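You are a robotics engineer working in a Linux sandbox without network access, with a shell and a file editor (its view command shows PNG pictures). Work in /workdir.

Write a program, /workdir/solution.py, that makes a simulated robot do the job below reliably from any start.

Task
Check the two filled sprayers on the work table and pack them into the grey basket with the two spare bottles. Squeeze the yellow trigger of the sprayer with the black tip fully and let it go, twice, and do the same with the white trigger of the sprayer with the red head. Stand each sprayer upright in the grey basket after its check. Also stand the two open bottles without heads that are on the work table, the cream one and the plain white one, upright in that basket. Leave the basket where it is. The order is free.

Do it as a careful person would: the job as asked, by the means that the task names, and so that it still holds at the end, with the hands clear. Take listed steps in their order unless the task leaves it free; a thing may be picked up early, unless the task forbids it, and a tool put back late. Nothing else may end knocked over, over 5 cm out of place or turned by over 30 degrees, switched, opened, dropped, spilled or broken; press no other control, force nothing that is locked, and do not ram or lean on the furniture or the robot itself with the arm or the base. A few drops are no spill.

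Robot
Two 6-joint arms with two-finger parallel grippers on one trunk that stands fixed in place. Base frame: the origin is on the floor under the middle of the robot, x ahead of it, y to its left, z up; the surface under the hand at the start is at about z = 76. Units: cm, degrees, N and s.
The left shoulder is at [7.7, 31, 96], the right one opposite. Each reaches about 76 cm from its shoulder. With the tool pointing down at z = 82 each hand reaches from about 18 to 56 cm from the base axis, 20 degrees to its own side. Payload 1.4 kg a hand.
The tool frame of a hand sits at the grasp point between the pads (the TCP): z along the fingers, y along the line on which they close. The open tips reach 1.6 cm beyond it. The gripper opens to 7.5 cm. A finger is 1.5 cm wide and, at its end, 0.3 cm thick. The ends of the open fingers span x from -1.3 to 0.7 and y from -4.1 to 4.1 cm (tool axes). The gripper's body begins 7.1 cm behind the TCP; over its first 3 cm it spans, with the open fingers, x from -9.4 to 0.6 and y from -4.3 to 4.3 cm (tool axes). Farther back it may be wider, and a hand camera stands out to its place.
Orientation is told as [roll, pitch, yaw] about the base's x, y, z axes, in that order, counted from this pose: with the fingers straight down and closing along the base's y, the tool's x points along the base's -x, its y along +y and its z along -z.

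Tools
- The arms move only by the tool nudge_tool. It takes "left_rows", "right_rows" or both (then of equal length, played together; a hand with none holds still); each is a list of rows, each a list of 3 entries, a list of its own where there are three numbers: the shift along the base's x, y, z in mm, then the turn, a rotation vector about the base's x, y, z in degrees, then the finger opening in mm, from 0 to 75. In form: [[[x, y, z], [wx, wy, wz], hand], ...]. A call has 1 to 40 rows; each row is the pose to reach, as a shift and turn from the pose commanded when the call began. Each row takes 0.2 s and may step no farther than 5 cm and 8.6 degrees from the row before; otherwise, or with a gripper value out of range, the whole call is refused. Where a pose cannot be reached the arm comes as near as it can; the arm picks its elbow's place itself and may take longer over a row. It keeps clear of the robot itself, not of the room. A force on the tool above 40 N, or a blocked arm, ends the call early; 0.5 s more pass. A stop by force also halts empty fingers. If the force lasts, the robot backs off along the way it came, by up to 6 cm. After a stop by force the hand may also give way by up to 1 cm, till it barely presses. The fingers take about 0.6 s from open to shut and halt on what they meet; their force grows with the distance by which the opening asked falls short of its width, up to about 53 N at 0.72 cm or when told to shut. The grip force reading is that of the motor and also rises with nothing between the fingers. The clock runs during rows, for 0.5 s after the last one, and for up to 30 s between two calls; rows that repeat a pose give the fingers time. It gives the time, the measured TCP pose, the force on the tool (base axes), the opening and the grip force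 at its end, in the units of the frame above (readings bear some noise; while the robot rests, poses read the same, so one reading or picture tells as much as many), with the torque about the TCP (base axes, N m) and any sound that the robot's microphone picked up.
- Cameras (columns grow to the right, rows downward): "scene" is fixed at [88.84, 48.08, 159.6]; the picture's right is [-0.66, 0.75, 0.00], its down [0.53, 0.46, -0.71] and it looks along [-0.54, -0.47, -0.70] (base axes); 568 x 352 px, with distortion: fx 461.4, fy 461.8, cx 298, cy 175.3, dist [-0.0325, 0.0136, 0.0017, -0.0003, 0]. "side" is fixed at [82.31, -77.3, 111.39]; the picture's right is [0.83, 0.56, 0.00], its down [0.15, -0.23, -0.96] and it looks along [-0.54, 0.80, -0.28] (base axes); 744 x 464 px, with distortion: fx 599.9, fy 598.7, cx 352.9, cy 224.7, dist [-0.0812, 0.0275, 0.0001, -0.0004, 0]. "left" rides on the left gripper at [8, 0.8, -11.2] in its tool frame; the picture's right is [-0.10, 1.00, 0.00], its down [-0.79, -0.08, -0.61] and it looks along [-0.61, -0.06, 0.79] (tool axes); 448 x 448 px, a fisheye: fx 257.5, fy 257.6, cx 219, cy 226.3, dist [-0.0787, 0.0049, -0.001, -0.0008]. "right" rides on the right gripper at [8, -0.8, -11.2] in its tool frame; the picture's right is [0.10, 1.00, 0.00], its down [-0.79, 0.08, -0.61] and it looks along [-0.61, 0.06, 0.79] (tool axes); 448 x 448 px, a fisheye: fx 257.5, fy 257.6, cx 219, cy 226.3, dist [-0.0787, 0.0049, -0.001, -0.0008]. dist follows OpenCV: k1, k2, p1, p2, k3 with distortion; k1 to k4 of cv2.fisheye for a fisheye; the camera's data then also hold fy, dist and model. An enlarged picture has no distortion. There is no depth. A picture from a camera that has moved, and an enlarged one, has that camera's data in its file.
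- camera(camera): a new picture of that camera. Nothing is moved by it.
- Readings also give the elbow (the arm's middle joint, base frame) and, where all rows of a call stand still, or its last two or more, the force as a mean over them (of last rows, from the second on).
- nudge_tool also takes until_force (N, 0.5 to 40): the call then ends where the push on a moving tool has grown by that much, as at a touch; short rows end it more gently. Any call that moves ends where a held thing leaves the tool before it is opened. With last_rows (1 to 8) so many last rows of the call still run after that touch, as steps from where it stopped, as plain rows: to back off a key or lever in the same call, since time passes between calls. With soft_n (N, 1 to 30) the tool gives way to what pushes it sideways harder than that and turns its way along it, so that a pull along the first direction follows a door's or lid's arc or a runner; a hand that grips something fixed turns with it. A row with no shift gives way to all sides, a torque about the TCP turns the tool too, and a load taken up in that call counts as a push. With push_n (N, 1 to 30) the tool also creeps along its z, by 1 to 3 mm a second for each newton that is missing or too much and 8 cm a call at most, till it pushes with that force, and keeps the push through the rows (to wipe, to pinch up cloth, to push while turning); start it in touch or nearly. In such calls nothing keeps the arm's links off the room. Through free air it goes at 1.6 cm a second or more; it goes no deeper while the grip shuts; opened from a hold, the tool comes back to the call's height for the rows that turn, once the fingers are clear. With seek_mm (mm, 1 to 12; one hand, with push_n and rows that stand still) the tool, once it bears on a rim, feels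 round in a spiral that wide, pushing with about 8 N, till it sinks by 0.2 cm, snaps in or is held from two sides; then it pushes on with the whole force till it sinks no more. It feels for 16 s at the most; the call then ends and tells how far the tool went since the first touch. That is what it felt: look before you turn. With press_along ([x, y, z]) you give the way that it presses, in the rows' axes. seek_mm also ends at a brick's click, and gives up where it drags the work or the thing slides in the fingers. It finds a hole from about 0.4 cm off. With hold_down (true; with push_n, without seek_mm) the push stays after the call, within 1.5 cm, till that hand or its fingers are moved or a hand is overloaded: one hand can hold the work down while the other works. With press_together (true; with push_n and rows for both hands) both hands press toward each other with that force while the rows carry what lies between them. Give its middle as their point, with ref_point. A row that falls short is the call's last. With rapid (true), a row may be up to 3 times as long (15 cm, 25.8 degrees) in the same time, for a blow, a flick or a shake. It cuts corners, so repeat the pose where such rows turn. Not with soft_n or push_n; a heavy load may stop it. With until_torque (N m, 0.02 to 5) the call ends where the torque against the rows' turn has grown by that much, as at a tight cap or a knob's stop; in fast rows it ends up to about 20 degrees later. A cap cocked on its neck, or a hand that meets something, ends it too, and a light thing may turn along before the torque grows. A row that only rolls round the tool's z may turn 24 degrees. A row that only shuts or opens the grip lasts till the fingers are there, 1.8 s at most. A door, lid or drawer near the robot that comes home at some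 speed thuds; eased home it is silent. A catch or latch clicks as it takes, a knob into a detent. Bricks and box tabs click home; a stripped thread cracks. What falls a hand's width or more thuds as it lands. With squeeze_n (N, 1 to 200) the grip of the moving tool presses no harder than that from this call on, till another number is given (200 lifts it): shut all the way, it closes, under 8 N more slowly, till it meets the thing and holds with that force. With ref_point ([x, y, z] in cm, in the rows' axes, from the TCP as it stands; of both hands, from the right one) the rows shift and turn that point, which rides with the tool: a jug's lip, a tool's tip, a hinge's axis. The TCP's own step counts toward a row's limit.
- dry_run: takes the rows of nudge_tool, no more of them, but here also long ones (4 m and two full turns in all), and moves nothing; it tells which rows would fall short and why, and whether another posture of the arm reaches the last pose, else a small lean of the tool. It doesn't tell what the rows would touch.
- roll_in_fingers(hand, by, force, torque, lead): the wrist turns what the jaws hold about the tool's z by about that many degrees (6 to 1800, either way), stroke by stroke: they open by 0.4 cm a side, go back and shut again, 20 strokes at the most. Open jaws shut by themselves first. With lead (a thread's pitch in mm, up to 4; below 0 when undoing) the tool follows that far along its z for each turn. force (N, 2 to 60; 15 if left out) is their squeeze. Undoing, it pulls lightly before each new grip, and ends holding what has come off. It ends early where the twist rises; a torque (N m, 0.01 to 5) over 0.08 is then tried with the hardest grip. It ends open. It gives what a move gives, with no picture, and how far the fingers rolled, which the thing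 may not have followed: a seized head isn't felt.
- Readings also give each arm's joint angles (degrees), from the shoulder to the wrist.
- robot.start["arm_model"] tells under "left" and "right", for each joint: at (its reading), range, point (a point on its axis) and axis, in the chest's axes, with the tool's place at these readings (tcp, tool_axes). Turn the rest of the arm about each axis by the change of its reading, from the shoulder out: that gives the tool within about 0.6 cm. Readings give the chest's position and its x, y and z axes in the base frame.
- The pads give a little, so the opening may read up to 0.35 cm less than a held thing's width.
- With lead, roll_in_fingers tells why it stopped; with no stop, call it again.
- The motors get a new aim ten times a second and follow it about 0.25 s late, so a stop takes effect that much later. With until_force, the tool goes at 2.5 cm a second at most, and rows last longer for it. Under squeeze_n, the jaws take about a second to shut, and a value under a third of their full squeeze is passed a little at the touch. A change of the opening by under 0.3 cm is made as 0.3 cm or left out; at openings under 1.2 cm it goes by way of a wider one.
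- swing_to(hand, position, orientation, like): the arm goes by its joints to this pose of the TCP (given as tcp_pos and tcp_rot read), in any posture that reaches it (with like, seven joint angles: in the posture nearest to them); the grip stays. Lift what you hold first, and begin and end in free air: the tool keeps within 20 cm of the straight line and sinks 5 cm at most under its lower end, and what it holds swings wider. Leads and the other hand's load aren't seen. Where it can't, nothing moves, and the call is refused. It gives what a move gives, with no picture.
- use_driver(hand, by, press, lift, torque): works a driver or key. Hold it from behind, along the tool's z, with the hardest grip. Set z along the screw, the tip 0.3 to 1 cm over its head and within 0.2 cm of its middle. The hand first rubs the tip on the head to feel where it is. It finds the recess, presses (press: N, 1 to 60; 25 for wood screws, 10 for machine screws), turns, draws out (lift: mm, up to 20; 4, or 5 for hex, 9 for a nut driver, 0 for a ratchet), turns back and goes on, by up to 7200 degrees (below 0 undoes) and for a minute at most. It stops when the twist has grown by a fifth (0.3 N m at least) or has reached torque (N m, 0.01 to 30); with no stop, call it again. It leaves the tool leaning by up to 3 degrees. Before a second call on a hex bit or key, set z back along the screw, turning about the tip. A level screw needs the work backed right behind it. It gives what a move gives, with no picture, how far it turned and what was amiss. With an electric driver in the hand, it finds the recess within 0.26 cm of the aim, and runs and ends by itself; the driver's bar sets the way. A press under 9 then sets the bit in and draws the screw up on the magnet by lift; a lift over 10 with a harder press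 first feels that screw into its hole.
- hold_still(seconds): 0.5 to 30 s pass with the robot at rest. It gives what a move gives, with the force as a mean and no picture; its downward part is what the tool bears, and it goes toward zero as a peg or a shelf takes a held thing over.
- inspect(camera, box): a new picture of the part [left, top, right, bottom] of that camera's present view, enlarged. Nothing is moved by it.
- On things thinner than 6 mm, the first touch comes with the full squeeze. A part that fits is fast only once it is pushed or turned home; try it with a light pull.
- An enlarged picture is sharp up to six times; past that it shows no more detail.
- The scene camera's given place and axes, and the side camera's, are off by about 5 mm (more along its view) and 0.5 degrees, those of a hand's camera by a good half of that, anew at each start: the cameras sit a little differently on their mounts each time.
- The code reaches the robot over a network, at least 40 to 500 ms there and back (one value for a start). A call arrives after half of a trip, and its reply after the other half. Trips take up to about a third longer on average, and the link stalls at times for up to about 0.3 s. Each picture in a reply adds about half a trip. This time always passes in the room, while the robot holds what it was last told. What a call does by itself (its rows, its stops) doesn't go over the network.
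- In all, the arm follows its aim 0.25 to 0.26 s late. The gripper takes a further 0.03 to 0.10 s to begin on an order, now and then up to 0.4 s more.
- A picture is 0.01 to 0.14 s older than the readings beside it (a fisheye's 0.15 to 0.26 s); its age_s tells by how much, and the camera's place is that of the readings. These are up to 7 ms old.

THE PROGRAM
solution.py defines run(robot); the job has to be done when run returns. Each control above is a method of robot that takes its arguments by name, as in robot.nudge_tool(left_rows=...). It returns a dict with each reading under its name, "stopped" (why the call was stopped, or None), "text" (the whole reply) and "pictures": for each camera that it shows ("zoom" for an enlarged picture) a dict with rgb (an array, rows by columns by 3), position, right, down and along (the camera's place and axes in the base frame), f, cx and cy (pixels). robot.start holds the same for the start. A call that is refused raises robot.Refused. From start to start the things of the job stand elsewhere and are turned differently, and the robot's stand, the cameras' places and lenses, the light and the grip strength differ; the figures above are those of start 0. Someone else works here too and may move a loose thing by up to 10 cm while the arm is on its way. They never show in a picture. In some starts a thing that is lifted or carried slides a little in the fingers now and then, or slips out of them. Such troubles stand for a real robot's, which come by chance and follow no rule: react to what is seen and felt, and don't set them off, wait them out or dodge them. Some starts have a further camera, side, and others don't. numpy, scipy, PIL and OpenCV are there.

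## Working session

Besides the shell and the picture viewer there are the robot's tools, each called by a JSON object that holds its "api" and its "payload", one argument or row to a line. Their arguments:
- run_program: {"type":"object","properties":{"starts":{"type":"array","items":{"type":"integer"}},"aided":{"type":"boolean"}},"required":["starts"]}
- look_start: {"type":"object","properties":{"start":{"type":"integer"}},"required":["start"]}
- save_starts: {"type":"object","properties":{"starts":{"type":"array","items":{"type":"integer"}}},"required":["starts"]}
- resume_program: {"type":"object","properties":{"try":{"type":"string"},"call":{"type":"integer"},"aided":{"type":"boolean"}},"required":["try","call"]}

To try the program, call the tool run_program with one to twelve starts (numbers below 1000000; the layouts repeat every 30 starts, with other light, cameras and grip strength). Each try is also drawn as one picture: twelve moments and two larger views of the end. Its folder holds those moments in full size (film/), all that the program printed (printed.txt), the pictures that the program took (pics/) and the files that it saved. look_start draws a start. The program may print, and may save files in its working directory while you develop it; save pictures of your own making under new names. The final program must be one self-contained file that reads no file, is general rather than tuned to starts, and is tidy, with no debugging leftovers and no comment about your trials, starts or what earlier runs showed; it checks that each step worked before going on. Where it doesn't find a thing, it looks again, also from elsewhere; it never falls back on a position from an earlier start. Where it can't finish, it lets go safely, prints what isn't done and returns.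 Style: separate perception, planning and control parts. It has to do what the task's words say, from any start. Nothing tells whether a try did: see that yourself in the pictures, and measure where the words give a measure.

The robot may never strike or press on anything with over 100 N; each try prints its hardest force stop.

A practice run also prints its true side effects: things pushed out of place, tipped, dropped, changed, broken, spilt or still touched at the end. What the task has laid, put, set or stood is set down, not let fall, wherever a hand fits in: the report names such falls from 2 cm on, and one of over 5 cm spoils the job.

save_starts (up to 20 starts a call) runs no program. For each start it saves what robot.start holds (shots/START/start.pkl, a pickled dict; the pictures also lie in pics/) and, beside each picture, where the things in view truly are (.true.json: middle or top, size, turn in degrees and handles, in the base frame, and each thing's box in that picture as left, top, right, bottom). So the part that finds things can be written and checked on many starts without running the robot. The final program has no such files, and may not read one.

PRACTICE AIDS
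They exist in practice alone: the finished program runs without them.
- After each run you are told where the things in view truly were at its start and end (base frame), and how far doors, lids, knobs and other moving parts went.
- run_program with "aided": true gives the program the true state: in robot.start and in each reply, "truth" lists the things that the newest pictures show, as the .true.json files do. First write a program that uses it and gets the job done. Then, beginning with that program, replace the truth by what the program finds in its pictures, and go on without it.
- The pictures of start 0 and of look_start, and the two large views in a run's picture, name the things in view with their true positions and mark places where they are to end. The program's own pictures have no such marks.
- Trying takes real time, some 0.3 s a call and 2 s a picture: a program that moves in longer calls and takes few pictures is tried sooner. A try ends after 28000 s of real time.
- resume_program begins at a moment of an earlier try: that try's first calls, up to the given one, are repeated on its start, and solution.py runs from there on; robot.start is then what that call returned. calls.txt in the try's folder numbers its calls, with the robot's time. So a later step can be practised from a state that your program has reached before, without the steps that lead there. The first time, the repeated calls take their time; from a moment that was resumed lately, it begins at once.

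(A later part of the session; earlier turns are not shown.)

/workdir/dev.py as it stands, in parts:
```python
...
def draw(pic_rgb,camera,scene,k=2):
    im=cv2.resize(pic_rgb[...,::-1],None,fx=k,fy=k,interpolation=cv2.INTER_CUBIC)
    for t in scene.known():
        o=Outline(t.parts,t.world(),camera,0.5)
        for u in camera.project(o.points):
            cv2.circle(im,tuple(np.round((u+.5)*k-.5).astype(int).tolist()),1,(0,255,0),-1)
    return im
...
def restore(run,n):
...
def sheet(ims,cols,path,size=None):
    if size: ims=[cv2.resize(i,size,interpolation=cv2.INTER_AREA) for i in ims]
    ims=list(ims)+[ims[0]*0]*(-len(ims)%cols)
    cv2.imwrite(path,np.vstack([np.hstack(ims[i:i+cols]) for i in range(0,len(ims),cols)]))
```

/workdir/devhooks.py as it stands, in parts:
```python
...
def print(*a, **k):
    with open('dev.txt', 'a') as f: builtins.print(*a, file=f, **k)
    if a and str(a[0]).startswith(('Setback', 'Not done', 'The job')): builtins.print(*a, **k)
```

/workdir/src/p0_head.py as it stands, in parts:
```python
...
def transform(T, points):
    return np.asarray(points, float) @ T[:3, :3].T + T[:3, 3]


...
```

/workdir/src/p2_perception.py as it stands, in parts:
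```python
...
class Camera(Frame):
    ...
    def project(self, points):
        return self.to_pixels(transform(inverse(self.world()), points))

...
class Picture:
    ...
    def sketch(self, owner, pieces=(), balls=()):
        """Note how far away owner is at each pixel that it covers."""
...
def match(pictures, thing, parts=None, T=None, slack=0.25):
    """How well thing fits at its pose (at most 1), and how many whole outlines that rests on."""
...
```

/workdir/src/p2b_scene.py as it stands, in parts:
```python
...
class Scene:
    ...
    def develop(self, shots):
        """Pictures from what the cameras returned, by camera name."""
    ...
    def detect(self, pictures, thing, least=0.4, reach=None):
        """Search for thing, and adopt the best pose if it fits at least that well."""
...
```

View /workdir/v/a.jpg

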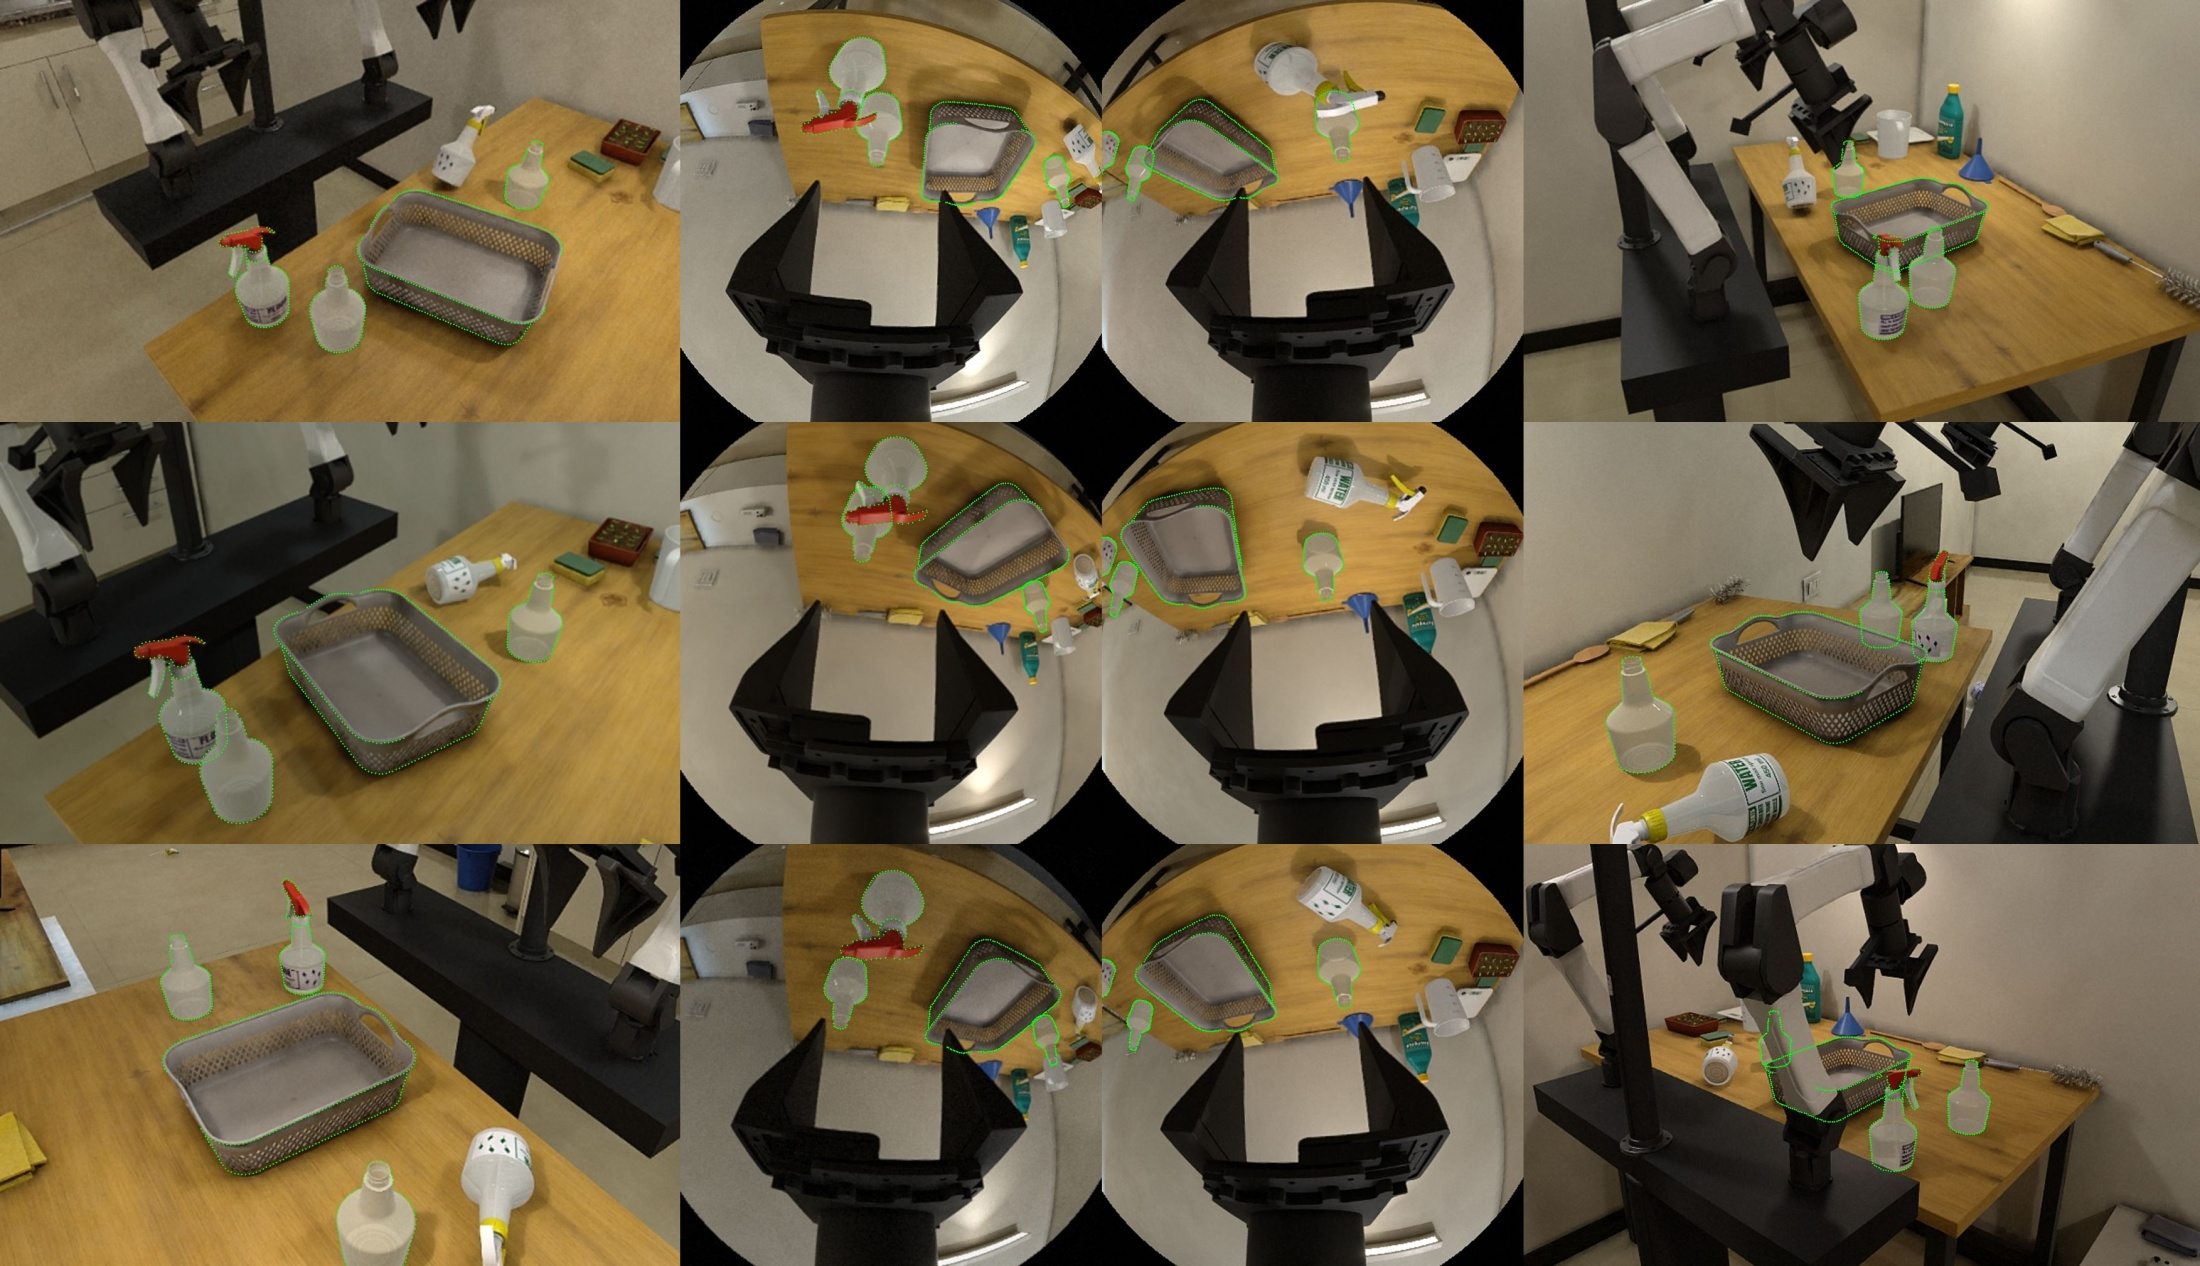

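```bash
cd /workdir && cat > t14.py <<'E'
from dev import *
import io,contextlib
ims=[]
for s in sys.argv[1:]:
    sc,L=restore('runs/029_start'+s,2); P=sc.develop(L['shots']); b=sc.sprayers[1]; b.found=False; sc.sketch(P)
    for V in ([p for p in P if p.camera.hand is None],P):
        b.T=L['state']['things'][2][0]; b.found=False
        sc.detect(V,b,-1)
        print(transform(b.T,(0,0,7.75)),transform(b.T,(4.9,0,20.3)),[t['centre'] for t in L['truth'] if t['name']=='spray bottle' and t['tilt'] or t['name'].startswith('black') and 'nozzle' in t['name']],
          [np.round(match([p],b,b.parts[2:],slack=.3),2) for p in P])
    for p in P:
        if p.camera is sc.cameras['right']: continue
        u=p.camera.project(transform(b.T,(0,0,13))); k=4; im=draw(p.rgb,p.camera,sc,k); im=cv2.copyMakeBorder(im,400,400,400,400,0)
        x,y=np.clip(u*k,-100,p.size*k+100).astype(int)+400; ims.append(im[y-240:y+240,x-280:x+280])
sheet(ims,3,'v/a.jpg')
E
python3 t14.py 40024 40025 40026
```

```text
   detect sprayer with the black tip [36.4 29.1 80. ] 0.22 1.65 LYING
[39.73 36.08 80.72] [40.9  49.51 80.75] [[39.9, 35.9, 80.6], [41.5, 49.2, 80.2]] [array([-0.22,  1.  ]), array([0.08, 0.58]), array([0.28, 1.  ]), array([0.97, 0.4 ])]
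   detect sprayer with the black tip [36.4 29.1 80. ] 0.28 3.23 LYING
[39.76 36.04 80.71] [41.13 49.44 80.33] [[39.9, 35.9, 80.6], [41.5, 49.2, 80.2]] [array([-0.22,  1.  ]), array([0.16, 0.53]), array([0.33, 1.  ]), array([0.84, 0.41])]
   detect sprayer with the black tip [34.8 25.8 80. ] -0.09 1.0 LYING
[36.18 33.37 80.71] [35.47 46.58 78.16] [[36.2, 33.9, 80.6], [35.5, 47.1, 78.0]] [array([-0.19,  1.  ]), array([0., 0.]), array([0.54, 1.  ]), array([0., 0.])]
   detect sprayer with the black tip [34.8 25.8 80. ] 0.28 2.33 LYING
[36.2  33.38 80.71] [35.4  46.58 78.16] [[36.2, 33.9, 80.6], [35.5, 47.1, 78.0]] [array([-0.19,  1.  ]), array([0., 0.]), array([0.55, 1.  ]), array([0., 0.])]
   detect sprayer with the black tip [33.1 30.3 80. ] 0.29 1.82 LYING
[38.8  35.45 80.71] [47.27 45.38 77.36] [[38.8, 35.9, 80.6]] [array([0.84, 0.6 ]), array([-0.2,  1. ]), array([0.23, 1.  ]), array([-0.2,  1. ])]
   detect sprayer with the black tip [33.  30.2 80. ] 0.21 3.61 LYING
[38.76 35.34 80.71] [47.3  45.2  77.34] [[38.8, 35.9, 80.6]] [array([0.86, 0.6 ]), array([-0.18,  1.  ]), array([0.29, 1.  ]), array([-0.23,  1.  ])]
```

View /workdir/v/a.jpg

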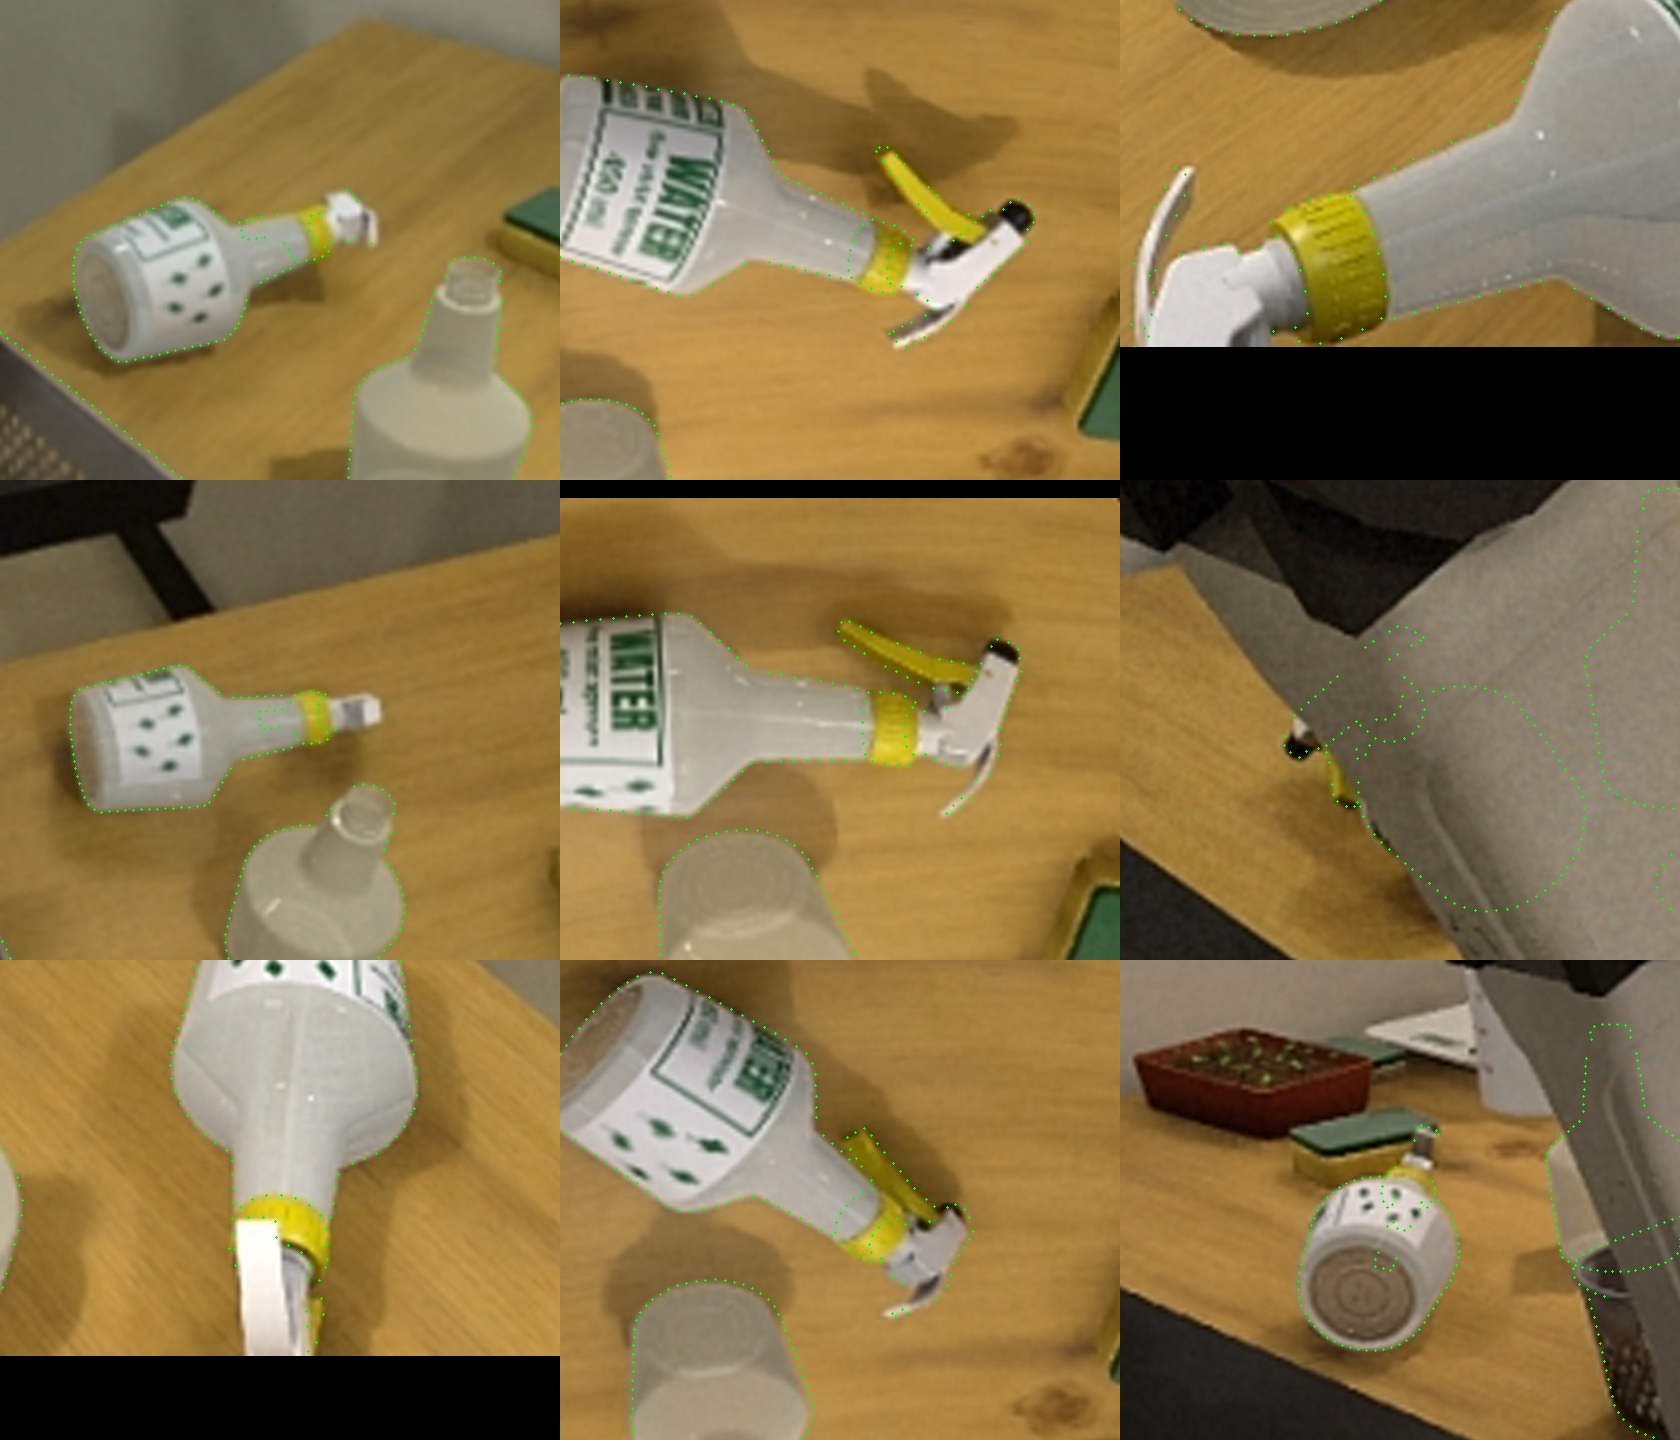

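```bash
cd /workdir && ls && wc -l src/*.py && cat build.sh && cat src/p0_head.py src/p1_shapes.py
```

```text
D.pkl
__pycache__
ba.py
build.sh
cal.pkl
cal.py
calv.py
cam.py
dev.py
devhooks.py
e1.py
e2.py
e20.py
e21.py
e22.py
e3.py
e4.py
e5.py
e6.py
ed.py
explib.py
fing.py
he.py
he2.py
he3.py
kin.py
lg.sh
mk.sh
mont.py
pics
replay.py
runs
shots
shp.py
sm.py
solution.py
src
src_bak2
src_bak3
src_bak4
start0
t1.py
t10.py
t11.py
t12.py
t13.py
t14.py
t2.py
t3.py
t4.py
t5.py
t6.py
t7.py
t8.py
t9.py
tab.py
tp.py
ts.py
v
  120 src/p0_head.py
  246 src/p1_shapes.py
  141 src/p1b_arm.py
  425 src/p2_perception.py
  196 src/p2b_scene.py
  398 src/p3_planning.py
  368 src/p4_control.py
 1894 total
#!/bin/bash
# build.sh [dev [extra.py]] : concatenates the parts into solution.py
cd /workdir
P="src/p0_head.py src/p1_shapes.py src/p1b_arm.py src/p2_perception.py src/p2b_scene.py src/p3_planning.py src/p4_control.py"
if [ "$1" = dev ]; then cat $P devhooks.py $2 > solution.py; else cat $P | grep -v '# DEV$' > solution.py; fi
python3 -m py_compile solution.py && wc -l solution.py
"""Check two trigger sprayers and stand them, with two spare bottles, in a basket.

Lengths are in cm and poses are 4 x 4 matrices in the robot's base frame.
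The file has five parts: geometry, shapes, perception, planning and control.
"""
import collections
import itertools

import cv2
import numpy as np
from scipy.linalg import block_diag
from scipy.sparse.csgraph import dijkstra
from scipy.spatial.transform import Rotation

TABLE_Z = 76.0
HANDS = ("left", "right")
UP = np.array([0.0, 0.0, 1.0])


# ---------------------------------------------------------------------------
# Geometry
# ---------------------------------------------------------------------------

TOOL_DOWN = np.diag([-1.0, 1.0, -1.0])


def pose(rotation=None, position=(0.0, 0.0, 0.0)):
    T = np.eye(4)
    if rotation is not None:
        T[:3, :3] = rotation
    T[:3, 3] = position
    return T


def inverse(T):
    return np.linalg.inv(T)


def transform(T, points):
    return np.asarray(points, float) @ T[:3, :3].T + T[:3, 3]


def shifted(T, shift):
    return pose(T[:3, :3], T[:3, 3] + shift)


def turn(vector):
    return Rotation.from_rotvec(vector).as_matrix()


def turn_between(A, B):
    """Rotation vector, in base axes, that takes pose A to pose B."""
    return Rotation.from_matrix(B[:3, :3] @ A[:3, :3].T).as_rotvec()


def nudges(steps, pivot):
    """For each step, the pose that turns by step[3:] about pivot and shifts by step[:3]."""
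    poses = np.tile(np.eye(4), (len(steps), 1, 1))
    poses[:, :3, :3] = turn(steps[:, 3:])
    poses[:, :3, 3] = pivot - poses[:, :3, :3] @ pivot + steps[:, :3]
    return poses


def on_table(x, y, heading=0.0, z=TABLE_Z):
    return pose(turn(UP * heading), (x, y, z))


def heading_of(T):
    return np.arctan2(T[1, 0], T[0, 0])


def tilt_of(T):
    return np.degrees(np.arccos(np.clip(T[2, 2], -1, 1)))


def upright(T):
    return T[2, 2] > 0.7


def unit(v):
    return v / np.maximum(np.linalg.norm(v, axis=-1, keepdims=True), 1e-9)


def raised(poses, height):
    return pose(position=height * UP) @ poses


def turned(T, angles, axis=UP):
    """T turned on its spot about an axis by each of angles (degrees)."""
    poses = np.tile(T, (len(angles), 1, 1))
    poses[:, :3, :3] = turn(np.radians(angles)[:, None] * axis) @ T[:3, :3]
    return poses


def between(A, B, shares):
    """Poses on the straight ways from the poses A to the poses B: ways by shares by 4 by 4."""
    turns = Rotation.from_matrix(B[:, :3, :3] @ np.swapaxes(A[:, :3, :3], 1, 2)).as_rotvec()
    partial = turn((turns[:, None] * shares[:, None]).reshape(-1, 3)).reshape(len(A), -1, 3, 3)
    poses = np.repeat(A[:, None], len(shares), axis=1)
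    poses[..., :3, :3] = partial @ poses[..., :3, :3]
    poses[..., :3, 3] += (B - A)[:, None, :3, 3] * shares[:, None]
    return poses


def separation(A, B):
    """How far apart poses are, a turn counting as the way of a point 15 cm out."""
    cosine = ((A[..., :3, :3] * B[..., :3, :3]).sum((-1, -2)) - 1) / 2
    return np.hypot(np.linalg.norm((A - B)[..., :3, 3], axis=-1), 15 * np.arccos(np.clip(cosine, -1, 1)))


def spread(shift, angle):
    """How far a frame may be off, as a map from six numbers of unit size to a shift and a turn."""
    return np.diag(np.r_[np.full(3, shift), np.radians(np.full(3, angle))])


def tool_axes(pitch, heading):
    """Tool leaning by pitch from straight down towards heading (both in degrees)."""
    return Rotation.from_euler("xyz", [0, -pitch, heading], degrees=True).as_matrix() @ TOOL_DOWN


# ---------------------------------------------------------------------------
# Shapes
# ---------------------------------------------------------------------------
# A thing's own frame has its origin in the middle of its foot and z up.
# A sprayer sprays along x; the basket's long side lies along x.

PALE, GREY, RED, YELLOW, DARK = range(5)

BOTTLE_WIDTH = 9.26
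BODY_PROFILE = [(3.73, 0.0), (4.01, 0.24), (4.58, 6.2), (4.63, 6.83), (4.47, 7.19), (1.98, 9.52)]
NECK_PROFILE = [(2.07, 9.62), (1.62, 13.95)]
MOUTH_PROFILE = [(1.32, 13.9), (1.27, 15.5)]
COLLAR_PROFILE = [(1.58, 14.1), (1.68, 15.25), (1.5, 15.83)]
STEM_PROFILE = [(1.1, 15.8), (0.88, 16.97)]
NOZZLE_PROFILE = [(0.67, 0.08), (0.65, 1.08), (0.26, 1.27)]
HEAD_SIDES = [[(-0.97, 16.84), (1.01, 17.02), (1.46, 17.87), (-1.13, 18.43)],
              [(-1.15, 18.6), (1.38, 17.89), (4.52, 19.48), (3.98, 20.79)]]
TAIL_TOP = [(0.12, 19.44), (-1.16, 19.18), (-2.4, 18.42), (-3.65, 17.31)]
TAIL_UNDERSIDE = [(0.04, 19.25), (-1.14, 18.98), (-2.32, 18.2), (-3.67, 17.05)]
TRIGGER_FRONT = [(3.64, 18.91), (3.67, 16.95), (4.32, 14.95), (5.19, 13.26)]
TRIGGER_BACK = [(2.61, 18.4), (2.61, 16.83), (3.57, 14.79), (4.74, 13.21)]
TRIGGER_PIVOT = np.array([3.2, 0.0, 18.9])
TRIGGER_TRAVEL = 20.0
ON_SIDE = pose(turn([0, np.radians(84.5), 0]), (0, 0, 3.97))   # a bottle on its tapered side

# Basket sections: half length, half width, corner radius, height.
BASKET_WALL = [(14.36, 9.86, 2.67, 0.0), (15.0, 10.74, 3.59, 0.84), (16.1, 11.9, 4.4, 8.6)]
BASKET_LIP = [(16.72, 12.5, 4.95, 8.95), (16.76, 12.54, 4.95, 9.18), (16.5, 12.3, 4.6, 9.3)]
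BASKET_HANDLE = [(16.6, 6.39, 8.96), (16.72, 3.33, 9.97), (16.69, 0.96, 10.7)]
BASKET_FLOOR = (13.8, 9.6, 0.3)

# Outline of a finger as its own hand's camera sees it (tool axes, y from the pad's face).
FINGER_OUTLINE = np.array([
    [-6.32, 0.75, -2.74], [-4.53, 0.22, -3.04], [-1.71, 0.02, 0.06], [-0.43, 0.03, 1.54],
    [0.49, 0.07, 1.56], [0.61, 0.21, 1.57], [0.59, 0.69, -0.98], [0.61, 0.76, -1.32],
    [0.62, 1.18, -2.35], [0.65, 1.53, -3.28]])


class Part:
    """A convex piece of a thing. Its outline shows in front of pieces of a lower layer."""

    def __init__(self, points, tone, layer=0, weight=1.0):
        self.points = np.asarray(points, float)
        self.tone, self.layer, self.weight = tone, layer, weight


def lathe(profile, steps):
    angle = np.arange(steps) * 2 * np.pi / steps
    return np.vstack([np.c_[r * np.cos(angle), r * np.sin(angle), np.full(steps, z)]
                      for r, z in profile])


def slab(side, half_width):
    return np.array([[x, s * half_width, z] for x, z in side for s in (-1, 1)])


def strip(front, back, half_width):
    return [slab(front[i:i + 2] + back[i:i + 2], half_width) for i in range(len(front) - 1)]


def rounded_rectangle(a, b, r, z):
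    """A closed ring of points, with some along the straight sides as well."""
    t = np.linspace(0, np.pi / 2, 6)
    quarter = np.vstack([[[a, (b - r) / 3]],
                         np.c_[a - r + r * np.cos(t), b - r + r * np.sin(t)],
                         [[(a - r) * k / 5, b] for k in (3, 1)]])
    half = np.vstack([quarter, quarter[::-1] * [-1, 1]])
    ring = np.vstack([half, -half])
    return np.c_[ring, np.full(len(ring), z)]


def bottle_parts():
    return [Part(lathe(BODY_PROFILE, 32), PALE), Part(lathe(NECK_PROFILE, 24), PALE)]


def spare_parts():
    return bottle_parts() + [Part(lathe(MOUTH_PROFILE, 20), PALE)]


def trigger_parts(tone, angle=0.0):
    R = turn([0, np.radians(angle), 0])
    return [Part((points - TRIGGER_PIVOT) @ R.T + TRIGGER_PIVOT, tone, 1)
            for points in strip(TRIGGER_FRONT, TRIGGER_BACK, 0.6)]


def head_parts(shell, trim, tip):
    nozzle = lathe(NOZZLE_PROFILE, 12) @ turn([0, np.radians(68.3), 0]).T + [4.3, 0, 20.1]
    shells = ([lathe(STEM_PROFILE, 16)] + [slab(side, 0.87) for side in HEAD_SIDES]
              + strip(TAIL_TOP, TAIL_UNDERSIDE, 0.7))
    return ([Part(lathe(COLLAR_PROFILE, 24), trim, 1), Part(nozzle, tip, 2)]
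            + [Part(points, shell, 2) for points in shells])


def basket_parts():
    wall = np.vstack([rounded_rectangle(*section) for section in BASKET_WALL])
    lip = np.vstack([rounded_rectangle(*section) for section in BASKET_LIP])
    handle = np.array([[x - inset, s * y, z] for x, y, z in BASKET_HANDLE
                       for s in (-1, 1) for inset in (0, 0.6)])
    return [Part(wall, GREY, 0, 0.3), Part(lip, GREY, 1),
            Part(handle, GREY, 1, 0.5), Part(handle * [-1, 1, 1], GREY, 1, 0.5)]


def basket_panels():
    """The basket's wall as small convex pieces, which hide what is behind them."""
    low, high = rounded_rectangle(*BASKET_WALL[0]), rounded_rectangle(*BASKET_LIP[1])
    ends = np.abs(high[:, 0]) > 16
    high[ends, 2] += np.clip(1.6 - 0.2 * np.abs(high[ends, 1]), 0, None)
    return [np.array([low[i - 1], low[i], high[i - 1], high[i]]) for i in range(len(low))]


def gripper_pieces(width):
    """Convex pieces of a gripper that its own camera sees (tool axes)."""
    tip = np.array([[0.7, 0, 1.6], [-0.5, 0, 1.6], [0.7, 0.3, 1.6], [0.7, 0, -1.3],
                    [0.7, 0.8, -1.3], [-3.5, 0, -1.3]])
    root = np.array([[0.7, 0, -1.3], [0.7, 0.8, -1.3], [-3.5, 0, -1.3], [0.7, 1.7, -3.6],
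                     [-9, 0.4, -3.8], [0.7, 1.7, -6.3], [-9, 0.4, -6.3], [0.7, 0, -6.3]])
    pieces = [(piece + [0, width / 2, 0]) * [1, s, 1] for piece in (tip, root) for s in (-1, 1)]
    body = [[x, y, z] for x in (0.8, -9.4) for y in (-4.5, -2, 0, 2, 4.5) for z in (-6.0, -10.5)]
    return pieces + [np.array(body)]


def convex_distance(coordinates, faces):
    """Distance to a convex region, a little short near its corners; faces are (normal, offset)."""
    return np.max([sum(n * c for n, c in zip(normal, coordinates) if n) - offset
                   for *normal, offset in faces], axis=0)


def bottle_distance(points, with_head):
    x, y, z = np.moveaxis(points, -1, 0)
    around = (np.hypot(x, y), z)
    body = convex_distance(around, [(0, -1, 0), (1, -0.096, 3.98), (1, 0, 4.6), (0.68, 0.73, 8.3)])
    neck = convex_distance(around, [(0, -1, -7), (1, 0.1, 3.05), (0, 1, 15.8), (0.7, 0.7, 12.1)])
    distance = np.minimum(body, neck)
    if with_head:
        beside = np.maximum(np.abs(y) - 0.87, 0)
        head = convex_distance((x, z), [(-1, 0, 3.7), (1, 0, 5.6), (0, 1, 21.1), (0, -1, -15.8),
                                        (-0.37, 0.93, 18.3), (-0.7, 0.7, 14.7)])
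        trigger = convex_distance((x, z), [(-1, 0, -2.5), (1, 0, 5.3), (0, 1, 18), (0, -1, -13.1)])
        distance = np.minimum(distance, np.hypot(np.maximum(np.minimum(head, trigger), 0), beside))
    return distance


def rectangle_distance(x, y, a, b, r):
    """Signed distance to a rounded rectangle, negative inside."""
    u, v = np.abs(x) - a + r, np.abs(y) - b + r
    return np.hypot(np.maximum(u, 0), np.maximum(v, 0)) + np.minimum(np.maximum(u, v), 0) - r


def basket_distance(points):
    x, y, z = np.moveaxis(points, -1, 0)
    flare = np.clip(z / 9.0, 0, 1) * 1.7
    across = rectangle_distance(x, y, 14.6 + flare, 10.35 + flare, 3.0 + flare)
    rim = 9.3 + np.clip(2.0 - 0.25 * np.abs(y), 0, 1.4)
    return np.hypot(np.maximum(np.abs(across) - 0.4, 0), np.maximum(z - rim, 0))


class Frame:
    """A pose, given in its parent frame or else in the base frame."""

    def __init__(self, T, parent=None):
        self.T, self.parent = T, parent
        self.pivot = np.zeros(3)

    def world(self):
        return self.T if self.parent is None else self.parent.world() @ self.T

    def chain(self):
        return [self] + ([] if self.parent is None else self.parent.chain())

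    def step_from(self, T):
        """The shift of the pivot and the turn, in its own axes, that took the frame here from T."""
        change = inverse(T) @ self.T
        return np.r_[transform(change, self.pivot) - self.pivot, turn_between(np.eye(4), change)]

    def attach(self, parent):
        T = self.world()
        self.T, self.parent = (T if parent is None else inverse(parent.world()) @ T), parent


class Thing(Frame):
    """Something on the table. While found is False, its pose is only where it was last seen."""
    has_head = False
    radius = 5.6

    def __init__(self, name, parts):
        super().__init__(on_table(0, 0))
        self.name, self.parts = name, parts
        self.found = self.seen_before = False

    def position(self):
        return self.world()[:3, 3]

    def leeway(self, shift, angle):
        """How far it may be off while it rests on the table; lying down, it may also have rolled."""
        to_own = self.T[:3, :3].T
        sigma = block_diag(to_own, to_own) @ spread((shift, shift, 0), (0, 0, angle))
        sigma[5, 3] = 0.0 if upright(self.T) else np.radians(angle)
        return sigma

    def pieces(self):
        return [part.points for part in self.parts]

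    def distance(self, points, T=None):
        local = transform(inverse(self.world() if T is None else T), points)
        return self.local_distance(local)


class Basket(Thing):
    radius = 19.0

    def __init__(self):
        super().__init__("grey basket", basket_parts())

    def pieces(self):
        return basket_panels()

    def local_distance(self, points):
        return basket_distance(points)

    def holds(self, position):
        x, y, _ = transform(inverse(self.T), position)
        return rectangle_distance(x, y, *BASKET_FLOOR[:2], 2.5) < 0


class Bottle(Thing):
    def __init__(self, name, parts=None):
        super().__init__(name, parts or spare_parts())

    def local_distance(self, points):
        return bottle_distance(points, self.has_head)


class Sprayer(Bottle):
    has_head = True

    def __init__(self, name, shell, trim, tip):
        self.fixed_parts = bottle_parts() + head_parts(shell, trim, tip)
        super().__init__(name, self.fixed_parts + trigger_parts(trim))
        self.trim = trim
        self.squeezes = 0

    def show_trigger(self, angle):
        self.angle = angle  # DEV
        self.parts = self.fixed_parts + trigger_parts(self.trim, angle)
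```

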